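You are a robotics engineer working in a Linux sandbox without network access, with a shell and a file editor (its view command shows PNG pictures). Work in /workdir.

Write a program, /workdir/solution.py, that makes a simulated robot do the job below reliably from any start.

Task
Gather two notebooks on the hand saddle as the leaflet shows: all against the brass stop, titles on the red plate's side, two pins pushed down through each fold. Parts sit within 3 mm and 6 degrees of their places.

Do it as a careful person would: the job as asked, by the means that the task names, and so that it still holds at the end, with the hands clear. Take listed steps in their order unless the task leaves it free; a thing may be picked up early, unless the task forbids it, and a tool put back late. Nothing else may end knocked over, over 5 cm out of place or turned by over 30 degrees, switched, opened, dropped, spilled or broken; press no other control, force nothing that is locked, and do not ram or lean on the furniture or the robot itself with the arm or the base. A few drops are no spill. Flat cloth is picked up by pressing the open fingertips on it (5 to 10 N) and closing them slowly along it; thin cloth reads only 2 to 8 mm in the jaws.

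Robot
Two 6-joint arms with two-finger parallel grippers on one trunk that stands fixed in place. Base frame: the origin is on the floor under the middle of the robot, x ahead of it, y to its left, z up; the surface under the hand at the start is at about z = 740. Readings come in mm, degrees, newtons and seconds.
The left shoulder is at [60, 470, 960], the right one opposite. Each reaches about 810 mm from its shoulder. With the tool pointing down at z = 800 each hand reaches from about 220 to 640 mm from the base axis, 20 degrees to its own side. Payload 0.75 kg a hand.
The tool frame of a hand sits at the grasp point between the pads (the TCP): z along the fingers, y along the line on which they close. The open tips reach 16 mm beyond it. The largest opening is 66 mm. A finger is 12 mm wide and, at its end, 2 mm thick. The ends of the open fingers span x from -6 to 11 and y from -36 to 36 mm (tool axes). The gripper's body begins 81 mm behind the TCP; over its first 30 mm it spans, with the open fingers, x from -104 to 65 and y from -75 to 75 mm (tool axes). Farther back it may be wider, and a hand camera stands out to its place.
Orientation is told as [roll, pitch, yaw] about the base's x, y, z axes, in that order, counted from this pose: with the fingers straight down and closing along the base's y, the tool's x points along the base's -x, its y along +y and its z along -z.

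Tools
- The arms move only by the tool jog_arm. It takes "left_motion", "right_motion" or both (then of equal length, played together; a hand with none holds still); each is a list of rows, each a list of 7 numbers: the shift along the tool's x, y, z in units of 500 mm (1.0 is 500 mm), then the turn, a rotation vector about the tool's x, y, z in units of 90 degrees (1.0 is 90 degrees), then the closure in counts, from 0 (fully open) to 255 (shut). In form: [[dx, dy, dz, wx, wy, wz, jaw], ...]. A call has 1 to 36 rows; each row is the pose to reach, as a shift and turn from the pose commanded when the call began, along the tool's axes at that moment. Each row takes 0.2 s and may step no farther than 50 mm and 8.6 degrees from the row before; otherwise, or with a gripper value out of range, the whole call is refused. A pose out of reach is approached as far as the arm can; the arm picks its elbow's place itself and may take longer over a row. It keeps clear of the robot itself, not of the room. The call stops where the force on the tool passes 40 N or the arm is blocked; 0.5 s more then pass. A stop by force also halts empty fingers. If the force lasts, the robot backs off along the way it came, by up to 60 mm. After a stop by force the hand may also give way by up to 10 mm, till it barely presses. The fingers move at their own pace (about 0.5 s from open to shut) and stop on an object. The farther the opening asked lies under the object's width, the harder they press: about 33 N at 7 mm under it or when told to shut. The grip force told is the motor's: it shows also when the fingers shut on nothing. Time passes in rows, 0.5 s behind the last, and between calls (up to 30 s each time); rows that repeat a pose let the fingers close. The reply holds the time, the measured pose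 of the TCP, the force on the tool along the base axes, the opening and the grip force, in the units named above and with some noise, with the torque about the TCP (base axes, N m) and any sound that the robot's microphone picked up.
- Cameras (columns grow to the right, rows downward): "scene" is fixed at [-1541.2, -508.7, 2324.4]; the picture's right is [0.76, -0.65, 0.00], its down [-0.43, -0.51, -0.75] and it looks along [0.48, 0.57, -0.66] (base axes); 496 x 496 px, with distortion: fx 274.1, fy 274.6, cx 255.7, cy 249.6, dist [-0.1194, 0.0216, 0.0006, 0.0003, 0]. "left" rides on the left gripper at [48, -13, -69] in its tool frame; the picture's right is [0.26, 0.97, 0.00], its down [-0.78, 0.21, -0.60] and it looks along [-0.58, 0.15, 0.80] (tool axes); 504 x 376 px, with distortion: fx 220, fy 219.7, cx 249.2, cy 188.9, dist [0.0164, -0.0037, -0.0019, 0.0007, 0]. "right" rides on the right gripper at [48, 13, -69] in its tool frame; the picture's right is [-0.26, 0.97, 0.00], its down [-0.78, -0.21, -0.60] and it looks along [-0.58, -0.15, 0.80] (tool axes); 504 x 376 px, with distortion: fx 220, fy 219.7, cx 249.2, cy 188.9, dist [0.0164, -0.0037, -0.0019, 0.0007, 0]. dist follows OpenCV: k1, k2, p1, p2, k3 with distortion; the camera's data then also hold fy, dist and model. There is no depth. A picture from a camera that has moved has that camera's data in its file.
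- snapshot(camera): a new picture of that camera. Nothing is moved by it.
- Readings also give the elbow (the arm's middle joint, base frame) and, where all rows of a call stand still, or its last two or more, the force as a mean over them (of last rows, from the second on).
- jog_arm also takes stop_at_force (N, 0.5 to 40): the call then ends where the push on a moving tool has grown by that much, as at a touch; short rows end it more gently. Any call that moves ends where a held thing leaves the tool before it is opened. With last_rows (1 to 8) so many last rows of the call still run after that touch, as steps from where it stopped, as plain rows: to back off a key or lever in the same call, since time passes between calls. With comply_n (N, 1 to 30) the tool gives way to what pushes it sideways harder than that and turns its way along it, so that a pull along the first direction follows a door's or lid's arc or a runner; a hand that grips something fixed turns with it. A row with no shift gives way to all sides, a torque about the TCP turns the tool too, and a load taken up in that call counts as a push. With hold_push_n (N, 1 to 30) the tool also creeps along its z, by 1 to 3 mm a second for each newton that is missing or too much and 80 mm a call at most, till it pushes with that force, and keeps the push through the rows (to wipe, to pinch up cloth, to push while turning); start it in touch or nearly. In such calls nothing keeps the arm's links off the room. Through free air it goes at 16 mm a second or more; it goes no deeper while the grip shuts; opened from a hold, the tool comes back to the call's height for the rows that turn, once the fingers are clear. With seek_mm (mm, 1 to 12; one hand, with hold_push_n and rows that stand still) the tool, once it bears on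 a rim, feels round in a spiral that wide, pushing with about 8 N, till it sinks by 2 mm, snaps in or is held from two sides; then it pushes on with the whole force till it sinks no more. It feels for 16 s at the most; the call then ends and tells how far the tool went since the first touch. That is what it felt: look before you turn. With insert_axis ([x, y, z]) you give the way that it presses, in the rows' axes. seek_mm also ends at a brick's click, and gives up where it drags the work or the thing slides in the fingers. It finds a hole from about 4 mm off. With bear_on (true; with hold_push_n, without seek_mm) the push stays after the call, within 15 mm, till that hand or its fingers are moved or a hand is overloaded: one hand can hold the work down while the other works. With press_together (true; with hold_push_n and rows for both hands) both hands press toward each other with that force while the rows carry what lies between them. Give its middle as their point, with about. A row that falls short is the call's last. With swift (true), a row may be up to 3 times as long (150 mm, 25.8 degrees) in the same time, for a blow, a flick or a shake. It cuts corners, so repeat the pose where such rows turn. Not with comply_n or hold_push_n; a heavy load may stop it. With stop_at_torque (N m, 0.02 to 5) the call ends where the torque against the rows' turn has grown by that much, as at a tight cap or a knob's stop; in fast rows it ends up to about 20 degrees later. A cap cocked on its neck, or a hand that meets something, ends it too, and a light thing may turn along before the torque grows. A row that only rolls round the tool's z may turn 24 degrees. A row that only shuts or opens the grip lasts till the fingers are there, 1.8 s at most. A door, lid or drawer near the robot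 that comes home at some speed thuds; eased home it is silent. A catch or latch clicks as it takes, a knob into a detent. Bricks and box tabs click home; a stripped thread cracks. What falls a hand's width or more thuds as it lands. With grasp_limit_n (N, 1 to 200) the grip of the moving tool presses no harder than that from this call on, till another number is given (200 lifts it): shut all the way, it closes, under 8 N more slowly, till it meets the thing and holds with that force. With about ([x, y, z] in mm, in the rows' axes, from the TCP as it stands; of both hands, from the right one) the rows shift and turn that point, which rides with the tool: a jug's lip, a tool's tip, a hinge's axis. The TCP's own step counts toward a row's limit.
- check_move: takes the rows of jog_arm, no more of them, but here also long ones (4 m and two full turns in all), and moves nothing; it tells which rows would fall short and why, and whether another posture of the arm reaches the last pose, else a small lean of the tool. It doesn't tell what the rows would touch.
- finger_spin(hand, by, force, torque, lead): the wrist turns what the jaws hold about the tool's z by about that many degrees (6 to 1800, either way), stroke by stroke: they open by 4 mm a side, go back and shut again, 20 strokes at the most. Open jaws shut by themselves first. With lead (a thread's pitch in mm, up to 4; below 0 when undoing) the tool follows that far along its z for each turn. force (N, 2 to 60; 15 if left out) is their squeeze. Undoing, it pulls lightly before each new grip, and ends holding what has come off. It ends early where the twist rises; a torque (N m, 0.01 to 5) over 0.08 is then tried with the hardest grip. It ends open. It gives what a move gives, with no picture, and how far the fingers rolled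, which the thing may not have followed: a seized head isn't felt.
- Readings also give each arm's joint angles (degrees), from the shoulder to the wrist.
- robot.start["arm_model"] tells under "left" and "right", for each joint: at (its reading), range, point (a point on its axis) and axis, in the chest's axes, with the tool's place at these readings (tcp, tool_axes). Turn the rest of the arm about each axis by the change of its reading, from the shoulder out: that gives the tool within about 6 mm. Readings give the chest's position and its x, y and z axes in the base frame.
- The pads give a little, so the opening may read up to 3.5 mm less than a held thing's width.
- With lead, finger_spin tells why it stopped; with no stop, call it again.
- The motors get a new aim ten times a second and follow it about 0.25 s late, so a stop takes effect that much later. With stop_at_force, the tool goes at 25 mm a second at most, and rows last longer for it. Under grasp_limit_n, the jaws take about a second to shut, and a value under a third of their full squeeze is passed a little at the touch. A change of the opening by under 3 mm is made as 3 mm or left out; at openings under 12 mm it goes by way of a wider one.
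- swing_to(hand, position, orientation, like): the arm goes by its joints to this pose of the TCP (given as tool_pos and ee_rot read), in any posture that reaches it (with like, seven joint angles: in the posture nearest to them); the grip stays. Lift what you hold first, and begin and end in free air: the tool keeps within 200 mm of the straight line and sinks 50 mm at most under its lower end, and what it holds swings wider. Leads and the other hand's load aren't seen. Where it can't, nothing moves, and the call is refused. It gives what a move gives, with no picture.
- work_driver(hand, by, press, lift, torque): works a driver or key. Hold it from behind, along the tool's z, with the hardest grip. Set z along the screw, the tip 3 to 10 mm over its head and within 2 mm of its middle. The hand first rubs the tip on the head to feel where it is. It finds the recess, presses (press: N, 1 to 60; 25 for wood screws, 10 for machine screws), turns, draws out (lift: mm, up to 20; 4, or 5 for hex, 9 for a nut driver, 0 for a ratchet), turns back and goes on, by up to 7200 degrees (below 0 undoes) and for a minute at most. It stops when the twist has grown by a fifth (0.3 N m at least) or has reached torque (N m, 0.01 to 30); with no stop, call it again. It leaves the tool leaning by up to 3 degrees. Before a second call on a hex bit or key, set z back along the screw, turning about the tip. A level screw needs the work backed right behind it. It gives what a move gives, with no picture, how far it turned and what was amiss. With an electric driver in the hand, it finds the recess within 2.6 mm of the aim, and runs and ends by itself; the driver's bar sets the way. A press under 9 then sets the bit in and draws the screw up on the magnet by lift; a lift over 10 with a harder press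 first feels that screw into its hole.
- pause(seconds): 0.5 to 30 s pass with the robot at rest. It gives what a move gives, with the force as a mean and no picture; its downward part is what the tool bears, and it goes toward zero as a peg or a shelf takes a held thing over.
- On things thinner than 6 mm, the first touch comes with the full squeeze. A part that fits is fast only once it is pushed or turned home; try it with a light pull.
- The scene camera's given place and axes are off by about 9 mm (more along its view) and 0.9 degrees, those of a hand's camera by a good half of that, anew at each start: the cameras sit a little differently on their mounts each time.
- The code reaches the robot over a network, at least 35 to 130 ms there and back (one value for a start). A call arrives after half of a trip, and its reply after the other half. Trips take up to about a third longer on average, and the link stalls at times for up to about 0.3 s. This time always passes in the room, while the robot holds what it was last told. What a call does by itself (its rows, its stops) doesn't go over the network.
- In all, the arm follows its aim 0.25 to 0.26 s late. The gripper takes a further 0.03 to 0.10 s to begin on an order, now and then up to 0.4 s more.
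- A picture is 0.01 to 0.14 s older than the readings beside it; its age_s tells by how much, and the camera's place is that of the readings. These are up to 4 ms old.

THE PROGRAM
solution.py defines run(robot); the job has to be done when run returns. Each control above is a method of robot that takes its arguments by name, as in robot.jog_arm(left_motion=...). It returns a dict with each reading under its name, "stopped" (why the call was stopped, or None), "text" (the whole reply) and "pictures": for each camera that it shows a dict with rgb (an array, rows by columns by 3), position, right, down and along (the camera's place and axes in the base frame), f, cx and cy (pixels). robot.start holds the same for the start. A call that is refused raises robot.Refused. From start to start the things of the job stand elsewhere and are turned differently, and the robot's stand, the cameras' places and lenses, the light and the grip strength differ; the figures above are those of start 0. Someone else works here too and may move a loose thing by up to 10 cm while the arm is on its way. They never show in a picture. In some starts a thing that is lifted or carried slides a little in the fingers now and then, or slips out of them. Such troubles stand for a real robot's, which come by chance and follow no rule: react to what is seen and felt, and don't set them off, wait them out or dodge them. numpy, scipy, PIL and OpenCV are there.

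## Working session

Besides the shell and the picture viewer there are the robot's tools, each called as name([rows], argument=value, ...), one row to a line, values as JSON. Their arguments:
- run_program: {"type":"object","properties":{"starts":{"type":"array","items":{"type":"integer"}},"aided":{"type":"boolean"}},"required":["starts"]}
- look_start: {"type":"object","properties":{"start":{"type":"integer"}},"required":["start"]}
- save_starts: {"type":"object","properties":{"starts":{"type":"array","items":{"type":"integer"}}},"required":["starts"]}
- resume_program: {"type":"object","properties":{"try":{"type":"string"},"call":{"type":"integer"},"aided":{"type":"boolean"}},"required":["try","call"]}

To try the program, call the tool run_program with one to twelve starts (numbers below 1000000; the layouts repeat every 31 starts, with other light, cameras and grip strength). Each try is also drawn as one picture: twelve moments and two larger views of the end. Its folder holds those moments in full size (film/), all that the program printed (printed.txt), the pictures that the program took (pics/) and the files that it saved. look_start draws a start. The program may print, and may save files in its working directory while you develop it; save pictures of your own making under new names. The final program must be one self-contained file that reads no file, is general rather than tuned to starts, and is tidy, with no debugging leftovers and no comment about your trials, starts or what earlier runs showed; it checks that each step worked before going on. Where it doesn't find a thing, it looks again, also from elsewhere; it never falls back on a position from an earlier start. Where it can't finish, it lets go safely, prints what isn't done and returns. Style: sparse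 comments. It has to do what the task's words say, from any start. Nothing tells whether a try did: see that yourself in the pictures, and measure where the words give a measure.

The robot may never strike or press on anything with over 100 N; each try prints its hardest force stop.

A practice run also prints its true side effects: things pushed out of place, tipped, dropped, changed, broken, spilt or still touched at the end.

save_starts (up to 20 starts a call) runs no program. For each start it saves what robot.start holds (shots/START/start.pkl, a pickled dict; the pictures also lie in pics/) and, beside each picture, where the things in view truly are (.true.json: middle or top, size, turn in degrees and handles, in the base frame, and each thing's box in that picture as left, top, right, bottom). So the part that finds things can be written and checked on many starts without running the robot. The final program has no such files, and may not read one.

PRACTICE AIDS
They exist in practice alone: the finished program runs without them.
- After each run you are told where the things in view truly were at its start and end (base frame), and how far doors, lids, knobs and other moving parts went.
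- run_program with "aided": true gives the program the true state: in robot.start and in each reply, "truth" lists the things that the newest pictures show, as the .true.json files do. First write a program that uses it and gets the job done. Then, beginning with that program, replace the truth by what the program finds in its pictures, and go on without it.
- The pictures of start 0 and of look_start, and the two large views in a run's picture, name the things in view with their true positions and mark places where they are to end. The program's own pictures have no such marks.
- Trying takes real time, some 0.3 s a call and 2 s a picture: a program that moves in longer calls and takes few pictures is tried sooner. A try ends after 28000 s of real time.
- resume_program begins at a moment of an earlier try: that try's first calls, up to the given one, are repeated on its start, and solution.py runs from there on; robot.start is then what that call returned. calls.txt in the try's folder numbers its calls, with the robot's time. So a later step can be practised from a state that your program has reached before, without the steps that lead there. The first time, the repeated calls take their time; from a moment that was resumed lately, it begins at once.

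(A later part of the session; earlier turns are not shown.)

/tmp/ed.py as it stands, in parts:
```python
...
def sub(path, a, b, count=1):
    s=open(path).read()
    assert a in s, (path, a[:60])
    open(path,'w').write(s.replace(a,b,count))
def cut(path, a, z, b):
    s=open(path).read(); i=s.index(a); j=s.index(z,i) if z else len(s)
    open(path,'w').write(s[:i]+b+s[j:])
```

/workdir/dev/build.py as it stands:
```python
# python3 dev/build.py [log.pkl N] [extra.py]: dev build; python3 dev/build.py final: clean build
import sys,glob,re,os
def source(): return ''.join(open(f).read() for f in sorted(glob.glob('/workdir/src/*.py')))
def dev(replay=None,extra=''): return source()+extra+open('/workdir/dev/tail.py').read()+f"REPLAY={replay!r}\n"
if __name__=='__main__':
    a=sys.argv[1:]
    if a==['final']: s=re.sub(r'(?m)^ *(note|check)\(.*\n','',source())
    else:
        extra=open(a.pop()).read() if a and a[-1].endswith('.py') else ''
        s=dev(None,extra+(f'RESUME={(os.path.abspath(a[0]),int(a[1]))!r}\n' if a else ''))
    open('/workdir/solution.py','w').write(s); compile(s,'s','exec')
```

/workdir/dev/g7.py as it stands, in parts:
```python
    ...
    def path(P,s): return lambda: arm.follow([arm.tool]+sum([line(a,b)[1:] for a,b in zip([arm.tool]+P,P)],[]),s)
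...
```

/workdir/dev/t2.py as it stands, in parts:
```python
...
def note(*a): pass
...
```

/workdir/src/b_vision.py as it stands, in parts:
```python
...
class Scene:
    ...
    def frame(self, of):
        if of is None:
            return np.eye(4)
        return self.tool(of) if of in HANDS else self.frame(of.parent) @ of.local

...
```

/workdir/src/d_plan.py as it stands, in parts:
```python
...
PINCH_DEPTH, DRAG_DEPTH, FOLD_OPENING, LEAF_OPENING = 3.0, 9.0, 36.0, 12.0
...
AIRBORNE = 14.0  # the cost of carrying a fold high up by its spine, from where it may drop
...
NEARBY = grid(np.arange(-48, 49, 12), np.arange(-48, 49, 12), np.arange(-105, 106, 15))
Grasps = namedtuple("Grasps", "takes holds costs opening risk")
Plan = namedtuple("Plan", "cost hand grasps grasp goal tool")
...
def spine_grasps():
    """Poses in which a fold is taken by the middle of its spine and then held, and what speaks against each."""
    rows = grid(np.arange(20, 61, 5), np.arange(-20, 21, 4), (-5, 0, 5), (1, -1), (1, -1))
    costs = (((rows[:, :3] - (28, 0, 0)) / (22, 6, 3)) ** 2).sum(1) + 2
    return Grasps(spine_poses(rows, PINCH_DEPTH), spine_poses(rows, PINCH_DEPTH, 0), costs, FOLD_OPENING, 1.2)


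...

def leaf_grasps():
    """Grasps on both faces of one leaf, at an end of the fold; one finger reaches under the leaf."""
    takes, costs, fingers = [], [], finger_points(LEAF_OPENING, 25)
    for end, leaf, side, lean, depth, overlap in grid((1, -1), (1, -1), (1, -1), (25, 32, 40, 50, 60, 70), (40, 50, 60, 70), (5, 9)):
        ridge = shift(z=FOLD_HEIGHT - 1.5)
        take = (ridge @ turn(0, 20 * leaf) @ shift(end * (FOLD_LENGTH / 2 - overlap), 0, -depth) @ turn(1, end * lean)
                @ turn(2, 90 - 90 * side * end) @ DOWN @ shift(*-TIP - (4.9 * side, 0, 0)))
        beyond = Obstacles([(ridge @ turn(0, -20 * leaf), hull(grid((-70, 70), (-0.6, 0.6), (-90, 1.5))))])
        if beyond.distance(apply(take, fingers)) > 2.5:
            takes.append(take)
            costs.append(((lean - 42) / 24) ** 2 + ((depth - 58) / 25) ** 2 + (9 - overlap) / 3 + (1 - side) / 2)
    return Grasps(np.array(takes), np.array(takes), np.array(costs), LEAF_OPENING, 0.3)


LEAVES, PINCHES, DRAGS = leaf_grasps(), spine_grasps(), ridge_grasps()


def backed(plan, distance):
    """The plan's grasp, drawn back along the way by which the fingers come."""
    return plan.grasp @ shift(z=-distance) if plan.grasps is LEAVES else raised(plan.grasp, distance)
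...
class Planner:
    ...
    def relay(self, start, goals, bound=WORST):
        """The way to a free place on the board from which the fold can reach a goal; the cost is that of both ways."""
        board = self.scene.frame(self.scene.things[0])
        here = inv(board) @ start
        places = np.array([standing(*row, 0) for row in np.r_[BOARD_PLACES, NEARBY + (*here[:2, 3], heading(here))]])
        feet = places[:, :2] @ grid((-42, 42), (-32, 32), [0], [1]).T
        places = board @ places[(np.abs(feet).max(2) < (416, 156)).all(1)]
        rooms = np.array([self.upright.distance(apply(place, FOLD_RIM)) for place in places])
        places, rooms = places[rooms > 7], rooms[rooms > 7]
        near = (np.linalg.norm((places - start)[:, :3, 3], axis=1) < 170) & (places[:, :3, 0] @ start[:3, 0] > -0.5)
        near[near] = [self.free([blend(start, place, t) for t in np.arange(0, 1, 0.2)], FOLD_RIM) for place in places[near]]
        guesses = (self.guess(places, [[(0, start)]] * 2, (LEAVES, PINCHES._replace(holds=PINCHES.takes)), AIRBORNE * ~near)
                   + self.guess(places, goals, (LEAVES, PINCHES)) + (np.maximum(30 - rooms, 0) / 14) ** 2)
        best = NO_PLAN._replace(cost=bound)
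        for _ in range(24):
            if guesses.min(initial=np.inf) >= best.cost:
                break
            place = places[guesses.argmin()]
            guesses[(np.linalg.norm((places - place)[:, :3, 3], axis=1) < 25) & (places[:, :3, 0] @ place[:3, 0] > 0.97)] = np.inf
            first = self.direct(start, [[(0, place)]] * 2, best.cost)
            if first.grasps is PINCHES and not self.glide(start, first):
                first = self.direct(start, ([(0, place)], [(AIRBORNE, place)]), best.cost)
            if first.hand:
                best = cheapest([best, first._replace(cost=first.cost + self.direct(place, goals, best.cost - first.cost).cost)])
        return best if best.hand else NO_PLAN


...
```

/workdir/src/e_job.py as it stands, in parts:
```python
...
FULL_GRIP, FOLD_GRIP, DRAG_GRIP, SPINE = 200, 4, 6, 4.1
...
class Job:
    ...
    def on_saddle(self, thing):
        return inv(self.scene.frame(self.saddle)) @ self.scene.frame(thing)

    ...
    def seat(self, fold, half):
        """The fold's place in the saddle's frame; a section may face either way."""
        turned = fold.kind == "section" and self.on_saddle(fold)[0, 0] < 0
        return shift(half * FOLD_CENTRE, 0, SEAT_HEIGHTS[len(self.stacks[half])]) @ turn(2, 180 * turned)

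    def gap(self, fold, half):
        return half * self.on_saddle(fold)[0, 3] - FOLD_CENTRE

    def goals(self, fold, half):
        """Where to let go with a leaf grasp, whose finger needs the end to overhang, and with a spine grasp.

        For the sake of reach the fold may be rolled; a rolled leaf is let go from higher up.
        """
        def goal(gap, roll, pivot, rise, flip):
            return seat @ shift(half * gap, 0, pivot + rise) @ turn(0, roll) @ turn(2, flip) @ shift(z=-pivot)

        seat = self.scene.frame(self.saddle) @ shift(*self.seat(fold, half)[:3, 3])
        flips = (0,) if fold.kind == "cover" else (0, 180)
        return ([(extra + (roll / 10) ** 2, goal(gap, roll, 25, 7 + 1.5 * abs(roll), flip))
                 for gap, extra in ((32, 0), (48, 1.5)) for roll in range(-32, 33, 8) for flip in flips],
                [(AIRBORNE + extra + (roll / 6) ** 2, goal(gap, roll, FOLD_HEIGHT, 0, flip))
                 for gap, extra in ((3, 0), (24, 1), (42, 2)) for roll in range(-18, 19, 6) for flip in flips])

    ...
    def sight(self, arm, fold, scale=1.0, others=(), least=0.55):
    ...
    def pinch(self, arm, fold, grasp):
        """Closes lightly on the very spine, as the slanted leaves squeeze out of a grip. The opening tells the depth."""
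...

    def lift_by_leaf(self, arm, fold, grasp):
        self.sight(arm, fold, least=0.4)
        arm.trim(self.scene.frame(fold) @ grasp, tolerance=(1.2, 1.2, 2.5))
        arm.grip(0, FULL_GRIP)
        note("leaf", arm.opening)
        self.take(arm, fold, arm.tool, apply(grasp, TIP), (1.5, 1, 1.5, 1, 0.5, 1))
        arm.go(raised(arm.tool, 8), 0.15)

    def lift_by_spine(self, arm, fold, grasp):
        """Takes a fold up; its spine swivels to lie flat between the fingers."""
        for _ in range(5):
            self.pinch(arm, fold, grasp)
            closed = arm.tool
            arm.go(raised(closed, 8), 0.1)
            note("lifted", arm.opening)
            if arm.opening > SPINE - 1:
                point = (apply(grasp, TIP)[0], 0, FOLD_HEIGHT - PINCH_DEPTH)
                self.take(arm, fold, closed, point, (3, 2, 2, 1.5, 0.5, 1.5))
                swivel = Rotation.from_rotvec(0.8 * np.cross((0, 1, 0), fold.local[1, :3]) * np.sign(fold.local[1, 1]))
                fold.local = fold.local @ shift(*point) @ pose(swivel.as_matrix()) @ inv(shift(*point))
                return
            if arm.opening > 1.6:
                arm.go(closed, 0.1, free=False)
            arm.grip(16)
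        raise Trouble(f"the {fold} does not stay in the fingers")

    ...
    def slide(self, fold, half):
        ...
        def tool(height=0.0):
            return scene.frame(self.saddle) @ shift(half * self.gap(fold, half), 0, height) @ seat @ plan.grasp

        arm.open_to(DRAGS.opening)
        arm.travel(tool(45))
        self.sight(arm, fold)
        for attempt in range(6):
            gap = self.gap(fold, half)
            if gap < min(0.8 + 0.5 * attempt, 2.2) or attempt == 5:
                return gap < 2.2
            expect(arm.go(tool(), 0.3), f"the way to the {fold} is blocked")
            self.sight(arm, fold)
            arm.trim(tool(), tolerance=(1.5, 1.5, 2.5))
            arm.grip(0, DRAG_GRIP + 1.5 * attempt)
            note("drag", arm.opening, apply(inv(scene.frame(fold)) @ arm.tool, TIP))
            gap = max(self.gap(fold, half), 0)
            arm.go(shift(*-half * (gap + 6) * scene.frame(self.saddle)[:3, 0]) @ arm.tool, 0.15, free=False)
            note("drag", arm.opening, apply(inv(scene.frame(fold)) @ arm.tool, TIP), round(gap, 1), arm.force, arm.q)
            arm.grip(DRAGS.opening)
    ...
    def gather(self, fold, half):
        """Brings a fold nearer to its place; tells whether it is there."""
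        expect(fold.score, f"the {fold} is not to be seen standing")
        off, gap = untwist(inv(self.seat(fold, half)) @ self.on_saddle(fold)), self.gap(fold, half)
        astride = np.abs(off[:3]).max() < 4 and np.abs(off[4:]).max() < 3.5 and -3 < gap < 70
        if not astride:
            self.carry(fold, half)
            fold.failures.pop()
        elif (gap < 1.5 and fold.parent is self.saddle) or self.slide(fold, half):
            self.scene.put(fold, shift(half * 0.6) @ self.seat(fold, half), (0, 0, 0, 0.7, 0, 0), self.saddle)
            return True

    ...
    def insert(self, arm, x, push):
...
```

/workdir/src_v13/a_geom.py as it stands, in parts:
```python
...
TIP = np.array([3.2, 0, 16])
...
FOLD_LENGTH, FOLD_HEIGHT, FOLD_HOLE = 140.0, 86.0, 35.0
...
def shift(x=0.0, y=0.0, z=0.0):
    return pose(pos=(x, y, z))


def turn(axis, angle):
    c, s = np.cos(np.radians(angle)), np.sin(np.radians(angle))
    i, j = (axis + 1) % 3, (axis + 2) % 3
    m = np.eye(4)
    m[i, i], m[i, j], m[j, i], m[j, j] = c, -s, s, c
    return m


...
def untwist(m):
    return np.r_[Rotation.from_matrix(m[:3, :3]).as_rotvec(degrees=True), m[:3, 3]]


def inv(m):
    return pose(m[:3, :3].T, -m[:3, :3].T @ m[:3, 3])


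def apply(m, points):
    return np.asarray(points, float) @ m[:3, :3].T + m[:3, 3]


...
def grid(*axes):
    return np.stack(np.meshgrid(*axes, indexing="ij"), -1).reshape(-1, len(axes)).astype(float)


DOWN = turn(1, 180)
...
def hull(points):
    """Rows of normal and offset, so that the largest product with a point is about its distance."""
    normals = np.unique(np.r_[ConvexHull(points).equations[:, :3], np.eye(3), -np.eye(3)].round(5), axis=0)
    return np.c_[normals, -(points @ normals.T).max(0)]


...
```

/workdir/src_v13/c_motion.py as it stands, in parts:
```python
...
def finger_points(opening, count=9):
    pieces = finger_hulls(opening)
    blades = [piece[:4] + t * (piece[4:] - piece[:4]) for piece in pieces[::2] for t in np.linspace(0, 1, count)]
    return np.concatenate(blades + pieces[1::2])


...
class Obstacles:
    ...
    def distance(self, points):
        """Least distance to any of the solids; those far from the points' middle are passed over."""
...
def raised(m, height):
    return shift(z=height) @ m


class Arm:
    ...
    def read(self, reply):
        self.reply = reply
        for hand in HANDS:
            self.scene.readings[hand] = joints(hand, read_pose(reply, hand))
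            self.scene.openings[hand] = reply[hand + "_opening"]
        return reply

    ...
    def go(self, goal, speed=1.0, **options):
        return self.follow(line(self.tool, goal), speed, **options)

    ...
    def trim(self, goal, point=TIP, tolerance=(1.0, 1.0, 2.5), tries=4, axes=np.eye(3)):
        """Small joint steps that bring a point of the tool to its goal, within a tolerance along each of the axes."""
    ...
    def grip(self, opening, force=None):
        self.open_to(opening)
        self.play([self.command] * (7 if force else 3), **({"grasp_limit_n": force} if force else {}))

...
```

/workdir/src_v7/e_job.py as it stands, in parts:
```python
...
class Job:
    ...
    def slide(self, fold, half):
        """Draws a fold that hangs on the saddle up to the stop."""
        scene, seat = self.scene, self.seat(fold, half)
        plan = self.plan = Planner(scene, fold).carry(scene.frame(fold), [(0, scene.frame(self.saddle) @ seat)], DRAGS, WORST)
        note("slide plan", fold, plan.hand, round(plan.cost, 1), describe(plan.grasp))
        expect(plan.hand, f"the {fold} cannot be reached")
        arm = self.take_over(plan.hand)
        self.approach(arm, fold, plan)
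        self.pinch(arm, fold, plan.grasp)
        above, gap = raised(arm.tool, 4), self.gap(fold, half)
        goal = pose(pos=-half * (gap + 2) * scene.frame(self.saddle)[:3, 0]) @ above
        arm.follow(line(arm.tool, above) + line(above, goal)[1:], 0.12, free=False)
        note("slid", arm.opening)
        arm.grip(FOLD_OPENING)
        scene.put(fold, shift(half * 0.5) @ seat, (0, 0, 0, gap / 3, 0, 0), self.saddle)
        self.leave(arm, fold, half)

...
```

```bash
cd /workdir; cat > /tmp/e1.py <<'EOF'
import sys; sys.path.insert(0,'dev')
from ed import sub, cut
cut('src/d_plan.py','def leaf_grasps():','LEAVES, PINCHES, DRAGS =','''def leaf_grasps():
    """Grasps on both faces of one leaf, at an end of the fold; one finger reaches under the leaf.

    For the sake of reach the fingers may come rolled against the leaf; it turns to lie flat between them.
    """
    rows, fingers, ridge = [], finger_points(LEAF_OPENING, 25), shift(z=FOLD_HEIGHT - 1.5)
    for end, leaf, side, lean, depth, overlap, roll in grid((1, -1), (1, -1), (1, -1), (25, 32, 40, 50, 60, 70),
                                                            (40, 50, 60, 70), (5, 9), (0, 8, 16)):
        take, hold = (ridge @ turn(0, 20 * leaf) @ shift(end * (FOLD_LENGTH / 2 - overlap), 0, 4 - depth) @ turn(0, angle * leaf)
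                      @ shift(z=-4) @ turn(1, end * lean) @ turn(2, 90 - 90 * side * end) @ DOWN @ shift(*-TIP - (4.9 * side, 0, 0))
                      for angle in (roll, 0))
        leaves = Obstacles([(ridge @ turn(0, angle), hull(grid((-70, 70), (-0.6, 0.6), (-90, 1.5)))) for angle in (-20, 20)])
        if leaves.distance(apply(take, fingers)) > 2.5:
            cost = ((lean - 42) / 24) ** 2 + ((depth - 58) / 25) ** 2 + (9 - overlap) / 3 + (1 - side) / 2 + (roll / 6) ** 2
            rows.append((take, hold, cost))
    return Grasps(*map(np.array, zip(*rows)), LEAF_OPENING, 0.3)


''')
sub('src/d_plan.py','np.arange(-20, 21, 4), (-5, 0, 5), (1, -1), (1, -1))\n    costs = (((rows[:, :3] - (28, 0, 0)) / (22, 6, 3))','np.arange(-16, 17, 4), (-5, 0, 5), (1, -1), (1, -1))\n    costs = (((rows[:, :3] - (28, 0, 0)) / (22, 5, 3))')
sub('src/d_plan.py','(LEAVES, PINCHES._replace(holds=PINCHES.takes)), AIRBORNE * ~near)','[kind._replace(holds=kind.takes) for kind in (LEAVES, PINCHES)], AIRBORNE * ~near)')
EOF
python3 /tmp/e1.py; grep -n "is LEAVES\|is not LEAVES\|is PINCHES" src/*.py; cat dev/t9.py; cat dev/t2.py | head -40
```

```text
src/d_plan.py:67:    return plan.grasp @ shift(z=-distance) if plan.grasps is LEAVES else raised(plan.grasp, distance)
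src/d_plan.py:102:        room = clearance(hand, place @ grasp, grasps.opening, self.all, self.all if grasps is LEAVES else self.beside)
src/d_plan.py:112:        if grasps is LEAVES:
src/d_plan.py:120:            pick = grasps.costs + strain(hand, takes, self.scene.shortfall(hand) + 4 * (grasps is PINCHES))
src/d_plan.py:168:                    guesses = np.minimum(guesses, cost + (tight[int(grasps.holds[k, 0, 3] > 0)] if grasps is LEAVES else spine))
src/d_plan.py:191:            if first.grasps is PINCHES and not self.glide(start, first):
src/e_job.py:330:        out = arm.tool @ shift(z=-35 * (self.plan.grasps is LEAVES))
src/e_job.py:339:        inward = pose(pos=-half * 35 * (self.plan.grasps is not LEAVES) * self.scene.frame(self.saddle)[:3, 0]) @ way[-1]
src/e_job.py:398:        note("plan", fold, half, plan.hand, round(plan.cost, 1), direct, "LEAF" if plan.grasps is LEAVES else "SPINE", describe(plan.grasp), plan.hand and untwist(inv(self.scene.frame(self.saddle)) @ plan.goal))
src/e_job.py:401:        (self.lift_by_leaf if plan.grasps is LEAVES else self.lift_by_spine)(arm, fold, plan.grasp)
src/e_job.py:402:        way = plan.grasps is PINCHES and not direct and Planner(self.scene, fold).glide(fold.origin, plan)
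src/e_job.py:403:        note("glide", bool(way)) if plan.grasps is PINCHES else 0
import sys; sys.path[:0]=['.','dev']
src=open('dev/t2.py').read().split("if __name__")[0]; exec(src)
for s in map(int,sys.argv[1:]):
    t0=time.time(); sc,job=load(s); o=[]; S=sc.frame(job.saddle)
    for layer,colours in enumerate(LAYERS):
        lh=1 if S[1,0]>0 else -1
        for half in (lh,-lh)[::1 if layer%2 else -1]:
            folds=sorted([t for t in sc.things if t.colour==colours[half>0] and t.parent is None],key=lambda t:-t.local[1,3]*half*lh)
            if len(folds)==2 and job.effort(folds,half)>22: folds=min(folds,folds[::-1],key=lambda order:job.effort(order,half))
            fold=folds[0]; txt=''
            for _ in range(4):
                p,direct=job.route(fold,half)
                if not p.hand: txt+='FAIL'; break
                F=sc.frame(fold); st=stretch(p.hand,F@p.grasp); z=-p.grasp[:3,2]; b=inv(sc.frame(sc.things[0]))@F
                if p.grasps is not LEAVES or st>585: txt+=f"{'L' if p.grasps is LEAVES else 'S'}{p.cost:.0f}@{st:.0f}a{abs(np.degrees(np.arctan2(z[1],z[2]))):.0f}{'T' if F[2,2]<.995 else ''}{'!' if direct else ''}"+(f"[{F[0,3]:.0f},{F[1,3]:.0f},{heading(F):.0f} e{160-b[1,3]:.0f}]" if st>570 else '')
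                if direct: break
                fold.local=p.goal
            sc.put(fold,shift(half*74,0,SEAT_HEIGHTS[layer]),np.ones(6),job.saddle); job.stacks[half].append(fold)
            if txt: o.append(fold.colour[0]+':'+txt)
    print(s,' '.join(o),f"{time.time()-t0:.0f}s",flush=True)
# planner on true layouts
import sys,time; sys.path[:0]=['.','dev']
import build; exec(build.dev())
from stats import things as truth
def load(s):
    sc=Scene(STOCK); th=list(truth(s))
    for t in sc.things:
        x=[x for x in th if x['name'].endswith(t.kind) and (t.kind in('board','saddle') or t.colour in x['name'])]
        if not x: continue
        x=x[0]; th.remove(x)
        t.local=standing(*x['centre'][:2],x['yaw'],812 if t.kind=='pin' else 752)
        if t.kind=='pin': t.block=t.local
        if t.kind in FOLDS and x['tilt']>5:
            B=sc.things[0].local; c=shift(*x['centre'])@turn(2,x['yaw']); foot=grid((-70,70),(-32,32),[0])
            def err(m):
                p=apply(m,foot); on=(np.abs(apply(inv(B),p)[:,:2])<(420,160)).all(1); return np.abs(p[:,2]-np.where(on,752,740)).sum()
            t.local=min([c@turn(2,a)@turn(0,x['tilt'])@turn(2,-a)@shift(z=-43) for a in range(0,360,10)],key=err)
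    job=Job.__new__(Job); job.scene=sc; job.saddle=sc.things[1]; job.stacks={-1:[],1:[]}
    return sc,job
def note(*a): pass
def transit(sc,fold,p,direct):
    if not direct and p.grasps is PINCHES and Planner(sc,fold).glide(sc.frame(fold),p): return 'g'
    start=raised(sc.frame(fold)@p.grasp,48); goal=raised(p.tool,752+47+HOVER-p.goal[2,3] if direct else 30)
    pts=np.concatenate([BODY,finger_points(2),apply(inv(p.goal)@p.tool,[(0,0,0)])*0,apply(inv(p.tool)@p.goal,FOLD_RIM)])
    other=HANDS[p.hand=='left']; ob=Obstacles(sc.solids([fold])+arm_solids(other,parking(other)))
    path=np.array(passage(p.hand,start,goal,pts,ob)); F=path@inv(p.tool)@p.goal
    tilt=np.degrees(np.arccos(min(F[:,2,2].min(),1))); h=F[:,2,3].max()-752; room=min(ob.distance(apply(m,pts)) for m in path)
    return (f"[t{tilt:.0f}]" if tilt>12 else '')+(f"[h{h:.0f}]" if h>190 else '')+(f"[r{room:.0f}]" if room<4 else '')+(f"[n{len(path)}]" if len(path)>75 else '')
if __name__=='__main__':
  for s in map(int,sys.argv[1:]) if sys.argv[1:] else range(31):
    t0=time.time(); sc,job=load(s); o=[]; S=sc.frame(job.saddle)
    for layer,colours in enumerate(LAYERS):
        lh=1 if S[1,0]>0 else -1
        for half in (lh,-lh)[::1 if layer%2 else -1]:
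            folds=sorted([t for t in sc.things if t.colour==colours[half>0] and t.parent is None],key=lambda t:-t.local[1,3]*half*lh)
            if len(folds)==2 and job.effort(folds,half)>22: folds=min(folds,folds[::-1],key=lambda order:job.effort(order,half))
            fold=folds[0]; txt=fold.colour[0]
            for _ in range(4):
                p,direct=job.route(fold,half)
                if not p.hand: txt+='FAIL'; break
```

```bash
cd /workdir; cat > /tmp/e2.py <<'EOF'
import sys,re; sys.path.insert(0,'dev')
from ed import sub, cut
sub('src/d_plan.py','"takes holds costs opening risk")','"takes holds costs opening risk on_leaf", defaults=[False])')
sub('src/d_plan.py','LEAF_OPENING, 0.3)','LEAF_OPENING, 0.3, True)')
for p in ('src/d_plan.py','src/e_job.py'):
    s=open(p).read()
    s=s.replace('(self.plan.grasps is not LEAVES)','(not self.plan.grasps.on_leaf)').replace('(self.plan.grasps is LEAVES)','self.plan.grasps.on_leaf').replace('grasps is LEAVES','grasps.on_leaf')
    open(p,'w').write(s)
cut('src/e_job.py','    def lift_by_leaf(','    def lift_by_spine(','''    def lift_by_leaf(self, arm, fold, plan):
        self.sight(arm, fold, least=0.4)
        arm.trim(self.scene.frame(fold) @ plan.grasp, tolerance=(1.2, 1.2, 2.5))
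        arm.grip(0, FULL_GRIP)
        swivel = plan.grasp @ inv(plan.tool) @ plan.goal
        roll = abs(untwist(swivel)[0])
        note("leaf", arm.opening, round(roll))
        self.take(arm, fold, arm.tool, apply(plan.grasp, TIP), (1.5 + roll / 4, 1, 1.5, 1, 0.5, 1))
        fold.local, arm.width = fold.local @ swivel, 0.0
        arm.go(raised(arm.tool, 8 + roll), 0.15, free=False)

''')
sub('src/e_job.py','def lift_by_spine(self, arm, fold, grasp):','def lift_by_spine(self, arm, fold, plan):')
sub('src/e_job.py','self.pinch(arm, fold, grasp)','self.pinch(arm, fold, plan.grasp)')
sub('src/e_job.py','point = (apply(grasp, TIP)[0], 0, FOLD_HEIGHT - PINCH_DEPTH)','point = (apply(plan.grasp, TIP)[0], 0, FOLD_HEIGHT - PINCH_DEPTH)')
sub('src/e_job.py','else self.lift_by_spine)(arm, fold, plan.grasp)','else self.lift_by_spine)(arm, fold, plan)')
EOF
python3 /tmp/e2.py; grep -n "def put" -A16 src/b_vision.py; grep -n "def track" -A28 src/b_vision.py; export OMP_NUM_THREADS=1 OPENBLAS_NUM_THREADS=1; (timeout 500 python3 dev/t9.py 14 1 5 > /tmp/t9a.txt 2>&1 &); timeout 500 python3 dev/t9.py 3 18 6 ; sleep 20; cat /tmp/t9a.txt
```

```text
200:    def put(self, thing, local, spread, parent=None):
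201-        thing.local, thing.parent = local, parent
202-        self.cov[thing.index] = self.cov[:, thing.index] = 0
203-        self.loosen(thing, spread)
204-
205-    def turn_round(self, thing):
206-        flip = np.array([-1, -1, 1, -1, -1, 1])
207-        thing.local, thing.facing = thing.local @ turn(2, 180), -thing.facing
208-        self.cov[thing.index] *= flip[:, None]
209-        self.cov[:, thing.index] *= flip
210-
211-    def loosen(self, thing, spread):
212-        """Adds doubt about a thing's turn and shift; a held thing turns about the fingertips."""
213-        lever = np.eye(6)
214-        if thing.parent in HANDS:
215-            lever[3:, :3] = np.radians(np.cross(apply(inv(thing.local), TIP), np.eye(3))).T
216-        self.cov[np.ix_(thing.index, thing.index)] += (lever * np.square(spread)) @ lever.T
375:    def track(self, view, thing, spread, others=()):
376-        """Fits one thing that may have shifted by spread or more; a fold also at other offsets along its ridge."""
377-        before, start, results = self.state(), thing.local, []
378-
379-        def attempt(scale, along=0.0):
380-            self.restore(before)
381-            thing.local = thing.local @ shift(along)
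382-            self.loosen(thing, scale * np.array(spread) + (0, 0, 0, 3 * bool(along), 0, 0))
383-            self.fit(view, [thing])
384-            ends = self.end_contrast(view, thing) if thing.kind in FOLDS else 1
385-            merit = thing.support + 0.8 * ends - 0.04 * scale - 0.08 * bool(along)
386-            thing.support = min(thing.support, ends + 0.2)
387-            results.append((merit, self.state()))
388-            return thing.support > 0.85 and ends > 0.9
389-
390-        if not attempt(1) and not attempt(3) and thing.kind in FOLDS:
391-            self.restore(results[0][1])
392-            fitted = (inv(start) @ thing.local)[0, 3]
393-            self.aim(view)
394-            others = [fitted + self.overshoot(view, thing), *others]
395-        for along in others:
396-            if abs(along) > 3:
397-                attempt(1, along)
398-        self.restore(max(results, key=lambda result: result[0])[1])
399-        self.aim(view)
400-        note("OVERSHOOT", (inv(start) @ thing.local)[0, 3]) if np.argmax([r[0] for r in results]) > 1 else 0
401-
402-    def end_contrast(self, view, fold):
403-        """How far the two sides of a fold's fitted ends differ; those of a printed line do not."""
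3 w:S7@579a8T[602,-336,114 e-7] y:S6@570a0T[607,311,-77 e10] y:S5@384a0 47s
18 y:S6@576a0[625,304,58 e26] y:S11@567a0 99s
6  4s
14 w:S26@583a8[674,-274,-49 e37] y:S7@524a0 88s
1 y:S7@479a0T t:S6@420a0 71s
```

```bash
cd /workdir; cat /tmp/t9a.txt; python3 dev/build.py runs/051_start138/log.pkl 274
```

```text
14 w:S26@583a8[674,-274,-49 e37] y:S7@524a0 88s
1 y:S7@479a0T t:S6@420a0 71s
```

resume_program(try="runs/051_start138", call=274, aided=true)

```text
start 138: the program ran to its end; ended at 819 s after 211 calls; force stops 0; side effects: none; picture: runs/053_start138/film.png
truly, at the start (base frame, mm): gathering saddle middle [646.0, 137.0, 824.0], turned -96.0 degrees; white folded section middle [456.0, 427.0, 795.0], turned -91.0 degrees; white folded section middle [674.0, -274.0, 795.0], turned -49.0 degrees; yellow folded section middle [451.0, -43.0, 795.0], turned -91.0 degrees; yellow folded section middle [679.0, 430.0, 795.0], turned -95.0 degrees; blue folded section middle [561.0, 396.0, 795.0], turned -91.0 degrees; blue folded section middle [431.0, -268.0, 795.0], turned 121.0 degrees; teal folded cover middle [450.0, 235.0, 795.0], turned -71.0 degrees; purple folded cover middle [555.0, -184.0, 795.0], turned -91.0 degrees; red register pin middle [432.0, 131.0, 782.0], turned -91.0 degrees; red register pin middle [432.0, 81.0, 782.0], turned -91.0 degrees; red register pin middle [487.0, 130.0, 782.0], turned -91.0 degrees; red register pin middle [487.0, 80.0, 782.0], turned -91.0 degrees; gathering board middle [558.0, 106.0, 757.0], turned -91.0 degrees
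truly, at the end (base frame, mm): gathering saddle middle [649.0, 136.0, 824.0], turned -95.0 degrees; white folded section middle [656.0, 210.0, 836.0], turned -95.0 degrees; white folded section middle [642.0, 63.0, 836.0], turned 85.0 degrees; yellow folded section middle [637.0, 19.0, 844.0], turned -94.0 degrees; yellow folded section middle [656.0, 210.0, 840.0], turned -95.0 degrees; blue folded section middle [561.0, 396.0, 795.0], turned -91.0 degrees; blue folded section middle [431.0, -268.0, 795.0], turned 121.0 degrees; teal folded cover middle [451.0, 235.0, 795.0], turned -71.0 degrees; purple folded cover middle [555.0, -184.0, 795.0], turned -91.0 degrees; red register pin middle [432.0, 131.0, 782.0], turned -90.0 degrees; red register pin middle [432.0, 81.0, 782.0], turned -90.0 degrees; red register pin middle [487.0, 130.0, 782.0], turned -90.0 degrees; red register pin middle [487.0, 80.0, 782.0], turned -90.0 degrees
truly, parts that move: brown mailer right inner wall turns from 90 (shut) to 0 (open) degrees: -0 at the start, -0 to -0 on the way, -0 at the end
Not done, as 'NoneType' object has no attribute 'on_leaf'. Still to place: yellow section, blue section, blue section, teal cover, purple cover, red pin, red pin, red pin, red pin
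GOOD 3 bad yellow[118  -2  92]a8 blue[-251 -110   43]a4 blue[ 421 -182   43]a36 teal[ -81 -206   43]a24
```

```bash
cd /workdir; cat dev/n.sh; cut -c1-190 runs/053_start138/notes.txt | head -120
```

```text
#!/bin/bash
# compact notes: n.sh run from to
awk -F'[][]' -v a=${2:-0} -v b=${3:-99999} '{k=$2+0} k>=a&&k<=b' runs/$1/notes.txt | sed -E 's/\[ +/[/g; s/ +/ /g; s/([0-9])\.0([] ])/\1\2/g' | cut -c1-${4:-160}
[274] plan yellow section -1 left 16.3 False SPINE along20 across16 off-5 cam+1 [  -0.1   -0.0 -135.2 -330.7  -21.5   -0.1]
[276] pick yellow sup1.00/35 S0.75/59 est[-296.1    5.2   43.7] rpy[ 0.1 -0.2 -0.0] true[-295.6    5.3   43.0] y0 t0
[278] pick yellow sup0.93/43 S0.95/55 est[-296.1    5.0   43.9] rpy[ 0.0 -0.2  0.1] true[-295.6    5.3   43.0] y0 t0
[280] pick yellow sup1.00/52 S0.88/49 est[-296.3    5.1   44.3] rpy[-0.0 -0.2 -0.1] true[-295.6    5.3   43.0] y0 t0
[285] pinch 0.0 4.3:0.0
[287] pick yellow sup1.00/49 S0.68/31 est[-296.7    9.5   44.3] rpy[ 0.1 -0.2 -0.1] true[-296.0   10.2   43.0] y0 t0
[292] pinch 0.0 3.4:1.7
[294] pick yellow sup0.98/51 S0.56/9 est[-297.1   13.8   44.3] rpy[ 0.0 -0.1 -0.1] true[-296.4   14.2   43.0] y0 t0
[299] pinch 0.0 4.0:0.0
[301] pick yellow sup0.95/38 S0.83/6 est[-296.2    7.2   43.7] rpy[ 0.1  0.1 -0.2] true[-295.8    8.2   43.0] y0 t0
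[306] pinch 0.0 2.7:0.0
[308] pick yellow sup1.00/39 S0.96/25 est[-296.3   -1.5   43.9] rpy[-0.1  0.2 -0.7] true[-295.1   -0.7   43.0] y-1 t0
[313] pinch -0.2 -1.3:0.0
[315] pick yellow sup0.52/52 S0.90/29 est[-295.8   -0.4   44.3] rpy[ 0.9  0.0 -0.6] true[-295.9  -13.8   43.0] y-2 t0
[315] TROUBLE the yellow section is not where it was
[337] refit 0.62 0.86 79 [ 0.4 -0.3  1.5]
[337] survey [2.5, 2.5, 2.5] [1.4, 1.4, 1.6, 1.6, 1.4, 1.7, 1.5, 1.6, 1.7, 1.5, 1.5, 1.5, 1.5]
[337] plan yellow section -1 left 8.8 True LEAF along25 across28 off69 cam-1 [   0.0  -12.6  179.6 -106.0    3.5   64.2]
[339] pick yellow sup1.00/49 S0.00/0 est[-294.7  -20.3   43.2] rpy[ 0.1 -0.2 -1.7] true[-295.3  -20.8   43.0] y-1 t0
[341] pick yellow sup0.98/59 S0.00/0 est[-294.8  -20.2   43.2] rpy[ 0.2 -0.0 -1.5] true[-295.3  -20.8   43.0] y-1 t0
[342] resync left [-0.2 -0.3 -0.4  0.0  0.0  1.4]
[344] pick yellow sup0.98/58 S0.00/0 est[-294.8  -20.3   43.6] rpy[ 0.1  0.1 -1.3] true[-295.3  -20.8   43.0] y-1 t0
[349] leaf 1.3 8
[352] held yellow sup1.00/50 S0.00/0 est[-291.8  -25.6   93.2] rpy[-5.8  0.4 -1.9] true[-291.7  -27.5   93.0] y-2 t7 hand[78.1 20.0 16.3] F[ 3.7  0.8 -5.1] o0.3
[354] held yellow sup1.00/50 S0.00/0 est[-101.2   -4.0  194.4] rpy[-6.2 -0.1 -0.3] true[-102.0   -4.9  194.0] y0 t8 hand[76.8 19.0 16.4] F[ 3.2 -0.1 -2.9] o0.3
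[354] saddle 0 0.0
[355] saddle 87 0.79
[357] held yellow sup0.98/50 S0.96/26 est[-103.4   -4.4  148.2] rpy[-6.0 -0.0  0.0] true[-103.9   -6.1  148.0] y0 t8 hand[77.3 19.4 16.1] F[ 1.0 -0.6  1.5] o0.3
[359] held yellow sup0.98/50 S0.93/29 est[-102.6   -3.3  121.0] rpy[-6.3  0.0 -0.2] true[-103.0   -5.0  121.0] y0 t8 hand[77.6 19.4 16.1] F[-1.4 -0.2  0.9] o0.3
[363] left yellow sup1.00/50 S0.80/75 est[-103.2    0.0   88.0] rpy[ 0.0 -0.0 -0.1] true[-103.4   -0.0   88.0] y0 t0
[363] slide plan yellow section left 4.2 along28 across18 off-4 cam-1
[365] pick yellow sup1.00/57 S0.93/130 est[-103.5    0.0   88.0] rpy[-0.0 -0.0 -0.1] true[-103.4   -0.0   88.0] y0 t0
[367] pick yellow sup1.00/81 S0.91/101 est[-103.7    0.1   87.9] rpy[ 0.0 -0.0 -0.1] true[-103.4   -0.0   88.0] y0 t0
[369] drag 6.9 [-5.2  1.1 80.1]
[370] ASTRAY [13.9 52.2 44.7 25.9 64.7 86.4] [17.2 52.6 43.2 26.4 64.3 86.3]
[371] drag 5.9 [-8.1 -3.0 82.9] 29.7 [-6.7  3.0  1.4] [14.0 52.2 44.6 26.0 65.6 86.5]
[374] OVERSHOOT 28.00235801324014
[374] pick yellow sup1.00/53 S0.87/175 est[-102.3    0.3   88.0] rpy[-0.0 -0.0 -0.1] true[-102.5    1.1   88.0] y0 t0
[374] pushed gap 28.3
[376] pick yellow sup1.00/80 S0.94/93 est[-102.8    0.3   88.0] rpy[-0.1 -0.0 -0.2] true[-102.5    1.1   88.0] y0 t0
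[380] drag 6.9 [-4.9  1.4 81.0]
[381] drag 6.3 [-31.4   0.7  81.6] 28.8 [-20.4   9.1   4.7] [16.1 53.5 42.6 26.1 65.8 86.2]
[384] pick yellow sup1.00/57 S0.90/177 est[-77.8   0.3  88.0] rpy[ 0.0 -0.0 -0.1] true[-78.3   0.2  88.0] y0 t0
[384] pushed gap 3.8
[386] pick yellow sup0.99/81 S0.93/138 est[-78.4   0.2  88.0] rpy[-0.1 -0.0 -0.2] true[-78.3   0.2  88.0] y0 t0
[388] drag 6.3 [-4.4  1.7 81.7]
[389] drag 5.3 [-5.5  1.1 82.7] 4.4 [-22.0   8.7   3.4] [16.1 52.4 44.7 26.3 64.1 86.0]
[392] pick yellow sup1.00/55 S0.86/173 est[-77.7   0.2  88.0] rpy[-0.0 -0.0 -0.0] true[-78.3   0.2  88.0] y0 t0
[392] pushed gap 3.7
[394] pick yellow sup0.99/79 S0.94/139 est[-78.2   0.1  88.0] rpy[-0.1 -0.0 -0.1] true[-78.3   0.2  88.0] y0 t0
[397] drag 9.6 [-5.6  1.6 77.7]
[398] drag 8.2 [-9.7  1.5 79.1] 4.2 [-13.6   6.8   1.5] [16.4 53.1 44.0 26.3 64.4 86.0]
[401] pick yellow sup0.98/56 S0.92/174 est[-74.1   0.1  88.0] rpy[-0.1 -0.0 -0.1] true[-74.3   0.5  88.0] y0 t0
[401] pushed gap 0.1
[401] slide plan white section left 15.1 along28 across30 off26 cam+1
[403] pick white sup1.00/38 S0.97/39 est[74.7 -0.0 84.0] rpy[ 0.0 -0.0 -0.0] true[74.3 -0.5 84.0] y0 t0
[403] plan yellow section 1 right 8.1 False SPINE along-25 across-0 off4 cam-1 [   0.0    0.0  124.6  196.1 -167.7   -0.6]
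[406] pick yellow sup1.00/40 S0.62/119 est[ 196.5 -180.4   42.5] rpy[-0.3 -0.2  4.4] true[ 195.5 -180.6   43.0] y4 t0
[408] pick yellow sup1.00/49 S0.68/117 est[ 196.1 -180.4   43.1] rpy[-0.2 -0.1  4.5] true[ 195.5 -180.6   43.0] y4 t0
[410] pick yellow sup0.98/55 S0.69/90 est[ 195.9 -180.3   43.2] rpy[-0.1 -0.2  4.5] true[ 195.5 -180.6   43.0] y4 t0
[411] pinch 0.4 -3.1:7.3
[413] pick yellow sup1.00/50 S0.70/94 est[ 195.9 -182.0   43.2] rpy[-0.0  0.0  4.4] true[ 196.7 -182.6   43.0] y4 t0
[418] pinch 0.9 2.4:3.0
[420] pick yellow sup1.00/49 S0.68/96 est[ 195.7 -181.7   43.1] rpy[-0.0 -0.0  3.7] true[ 195.7 -182.6   43.0] y4 t0
[422] pinch 0.9 1.4:3.6
[423] lifted 3.3
[423] glide True
[429] set yellow sup1.00/43 S0.84/43 est[ 194.7 -166.4   42.8] rpy[ -0.1   0.3 -55.3] true[ 194.4 -167.7   43.0] y-55 t0
[429] plan yellow section 1 right 4.8 True LEAF along-40 across20 off-65 cam+1 [  0.0 -12.6 179.6 122.0   3.5  64.2]
[431] pick yellow sup0.98/56 S0.00/0 est[ 195.1 -166.7   42.7] rpy[ -0.1   0.4 -55.3] true[ 194.4 -167.7   43.0] y-55 t0
[433] pick yellow sup1.00/60 S0.00/0 est[ 195.1 -166.6   42.7] rpy[ -0.1   0.2 -55.3] true[ 194.4 -167.7   43.0] y-55 t0
[435] pick yellow sup0.98/64 S0.00/0 est[ 195.3 -166.2   42.9] rpy[  0.4   0.3 -55.2] true[ 194.4 -167.7   43.0] y-55 t0
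[437] leaf 0.3 0
[440] held yellow sup0.98/58 S0.00/0 est[ 198.0 -165.0   92.7] rpy[ -0.2  -0.3 -55.6] true[ 196.3 -166.5   93.0] y-56 t1 hand[ 62.0 -17.6  43.3] F[-0.9 -0.4 -5.1] o0.3
[443] held yellow sup0.97/59 S0.85/78 est[119.3  -2.6 195.5] rpy[-8.2  0.4  0.2] true[119.9  -4.6 195.0] y0 t9 hand[ 64.3 -18.0  45.3] F[-11.2  -7.0  -1.2] o0.3
[443] saddle 78 0.85
[445] held yellow sup1.00/58 S0.82/73 est[123.7  -0.0 148.9] rpy[-8.4  0.2 -0.1] true[123.7  -2.2 149.0] y0 t9 hand[ 65.1 -18.1  45.2] F[1.6 1.9 2.2] o0.3
[447] held yellow sup0.95/58 S0.76/68 est[121.4  -0.8 122.9] rpy[-8.7  0.3 -0.4] true[121.7  -2.4 123.0] y-1 t9 hand[ 64.6 -17.6  45.2] F[1.6 0.3 2.2] o0.3
[451] left yellow sup0.86/50 S0.86/85 est[121.6  -0.0  88.0] rpy[-0.1  0.0  0.0] true[120.5  -0.5  89.0] y0 t1
[451] slide plan yellow section right 16.3 along-52 across30 off-57 cam+1
[453] pick yellow sup0.88/49 S0.83/104 est[120.8   0.1  88.0] rpy[-0.1  0.1 -0.0] true[120.5  -0.5  89.0] y0 t1
[455] pick yellow sup0.77/61 S0.84/76 est[120.3   0.4  88.0] rpy[0.1 0.2 0.1] true[120.5  -0.5  89.0] y0 t1
[458] drag 9.2 [-54.4   5.2  81.4]
[459] STOPPED stopped in row 5 (right hand): the held thing left the tool; the commanded pose is now the measured one
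[460] drag 0.3 [-39.7   5.8  85.3] 46.5 [-2.4 -0.4 -1.2] [30.3 55.8 50.6 55.6 34.9 72.5]
[463] pick yellow sup0.40/47 S0.82/137 est[77.5  0.0 88.0] rpy[-0.0  0.0 -0.0] true[117.6  -1.8  92.0] y1 t8
[463] TROUBLE the yellow section is not where it was
[484] survey [2.5, 2.5, 2.5] [1.4, 1.4, 1.6, 1.4, 1.4, 1.7, 1.6, 1.6, 1.6, 1.3, 1.4, 1.5, 1.4]
[484] Traceback (most recent call last):
  File "solution.py", line 2288, in run
    job.work()
    ~~~~~~~~^^
  File "solution.py", line 2418, in work
    if hasattr(job,'assemble'): return job.assemble()
                                       ~~~~~~~~~~~~^^
  File "solution.py", line 2278, in assemble
    self.stack(folds[0], half)
    ~~~~~~~~~~^^^^^^^^^^^^^^^^
  File "solution.py", line 2253, in stack
    self.persist(self.gather, fold, half)
    ~~~~~~~~~~~~^^^^^^^^^^^^^^^^^^^^^^^^^
  File "solution.py", line 2243, in persist
    if step(*arguments):
       ~~~~^^^^^^^^^^^^
  File "solution.py", line 2407, in g
    STATES.setdefault(len(REC.log),get_state(job)); return f(job,*a)
                                                           ~^^^^^^^^
  File "solution.py", line 2008, in gather
    self.carry(fold, half)
    ~~~~~~~~~~^^^^^^^^^^^^
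  File "solution.py", line 1987, in carry
    note("plan", fold, half, plan.hand, round(plan.cost, 1), direct, "LEAF" if plan.grasps.on_leaf else "SPINE", describe(plan.grasp), plan.hand and untwist(inv(self.scene.frame(self.saddle)
                                                                               ^^^^^^^^^^^^^^^^^^^
AttributeError: 'NoneType' object has no attribute 'on_leaf'

[485] cpu 82
```

```bash
cd /workdir; cat > /tmp/e3.py <<'EOF'
import sys,re; sys.path.insert(0,'dev')
from ed import sub, cut
p='src/e_job.py'
sub(p,'"LEAF" if plan.grasps.on_leaf else "SPINE"','"LEAF" if plan.grasps is LEAVES else "SPINE"')
sub(p,'''    def goals(self, fold, half):''','''    def astride(self, fold, half, roll):
        """Whether a fold rides on its half of the saddle, perched to one side by no more than this angle."""
        middle = shift(z=FOLD_HEIGHT / 2)
        off = untwist(inv(self.seat(fold, half) @ middle) @ self.on_saddle(fold) @ middle)
        return (np.abs(off) < (roll, 4, 4, 70, 2 + roll / 3, 2 + roll / 2)).all() and self.gap(fold, half) > -3

    def goals(self, fold, half):''')
sub(p,'''        off, gap = untwist(inv(self.seat(fold, half)) @ self.on_saddle(fold)), self.gap(fold, half)
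        astride = np.abs(off[:3]).max() < 4 and np.abs(off[4:]).max() < 3.5 and -3 < gap < 70
        if not astride:
''','''        if not self.astride(fold, half, 15):
''')
sub(p,'elif (gap < 1.5 and fold.parent is self.saddle)','elif (self.gap(fold, half) < 1.5 and fold.parent is self.saddle)')
sub(p,'''            if gap < min(0.8 + 0.5 * attempt, 2.2) or attempt == 5:
                return gap < 2.2
''','''            there = gap < min(0.8 + 0.5 * attempt, 2.2) and self.astride(fold, half, 3.5)
            if there or attempt == 5:
                return there
''')
EOF
python3 /tmp/e3.py; grep -n "def describe" -A6 dev/*.py | head -12; python3 dev/build.py runs/051_start141/log.pkl 345
```

```text
dev/tail.py:15:def describe(g):
dev/tail.py-16-    if g is None: return ''
dev/tail.py-17-    z=-g[:3,2]; return f"along{np.degrees(np.arcsin(z[0])):.0f} across{np.degrees(np.arctan2(z[1],z[2])):.0f} off{apply(g,TIP)[0]:.0f} cam{np.sign(g[0,0]):+.0f}"
dev/tail.py-18-def true_thing(thing,sc):
dev/tail.py-19-    c=apply(sc.frame(thing),(0,0,{'saddle':72,'pin':-30,'board':5}.get(thing.kind,43)))
dev/tail.py-20-    L=[x for x in REC.truth if x['name'].endswith(thing.kind) and (thing.kind in('saddle','board') or thing.colour in x['name'])]
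dev/tail.py-21-    return min(L,key=lambda x:np.linalg.norm(x['centre']-c)) if L else None
```

resume_program(try="runs/051_start141", call=345, aided=true)

```text
start 141: the program ran to its end; ended at 906 s after 283 calls; force stops 0; side effects: none; picture: runs/054_start141/film.png
truly, at the start (base frame, mm): gathering saddle middle [596.0, 67.0, 824.0], turned -87.0 degrees; white folded section middle [314.0, 260.0, 788.0], turned -81.0 degrees; white folded section middle [602.0, -293.0, 795.0], turned -102.0 degrees; yellow folded section middle [367.0, -144.0, 795.0], turned -176.0 degrees; yellow folded section middle [595.0, 411.0, 795.0], turned 7.0 degrees; blue folded section middle [456.0, 351.0, 795.0], turned 99.0 degrees; blue folded section middle [359.0, -317.0, 795.0], turned 112.0 degrees; teal folded cover middle [460.0, 186.0, 795.0], turned -98.0 degrees; purple folded cover middle [489.0, -261.0, 795.0], turned -87.0 degrees; red register pin middle [348.0, 46.0, 782.0], turned -87.0 degrees; red register pin middle [350.0, -4.0, 782.0], turned -87.0 degrees; red register pin middle [403.0, 49.0, 782.0], turned -87.0 degrees; red register pin middle [405.0, -1.0, 782.0], turned -87.0 degrees; gathering board middle [475.0, 29.0, 757.0], turned -87.0 degrees
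truly, at the end (base frame, mm): gathering saddle middle [597.0, 67.0, 824.0], turned -87.0 degrees; white folded section middle [593.0, 141.0, 836.0], turned -87.0 degrees; white folded section middle [601.0, -8.0, 836.0], turned -87.0 degrees; yellow folded section middle [601.0, -7.0, 840.0], turned -87.0 degrees; yellow folded section middle [593.0, 141.0, 840.0], turned 93.0 degrees; blue folded section middle [593.0, 141.0, 844.0], turned 93.0 degrees; blue folded section middle [601.0, -7.0, 844.0], turned 93.0 degrees; teal folded cover middle [593.0, 141.0, 848.0], turned -87.0 degrees; purple folded cover middle [601.0, -7.0, 848.0], turned -87.0 degrees; red register pin middle [599.0, 27.0, 879.0], turned -115.0 degrees; red register pin middle [604.0, -43.0, 879.0], turned -132.0 degrees; red register pin middle [592.0, 176.0, 879.0], turned -74.0 degrees; red register pin middle [595.0, 106.0, 879.0], turned -43.0 degrees; address label middle [519.0, 705.0, 816.0], turned -90.0 degrees
truly, parts that move: brown mailer right inner wall turns from 90 (shut) to 0 (open) degrees: -0 at the start, -0 to -0 on the way, -0 at the end
GOOD 12 bad
```

```bash
cd /workdir; rm -rf src_v14; cp -r src src_v14; grep -c MISS runs/054_start141/notes.txt; grep "inward\|MISS\|TROUBLE" runs/054_start141/notes.txt | cut -c1-150; python3 dev/build.py
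```

```text
2
[404] MISS [-1.1  0.0]
[422] inward 0.5 [  4.0   0.5 -16.9] 1.2
[423] inward 2.0 [  4.1   0.7 -16.9] 9.4
[424] inward 3.5 [  3.8   0.8 -16.9] 9.0
[424] MISS [ 1.9 -0.3]
[478] inward 0.5 [  1.6   0.1 -26.6] 3.4
[529] inward 0.5 [  2.0   1.3 -25.2] 5.4
[569] inward 0.5 [  0.3   1.6 -24.9] 2.2
[618] inward 0.5 [  1.3   0.9 -23.6] 0.5
```

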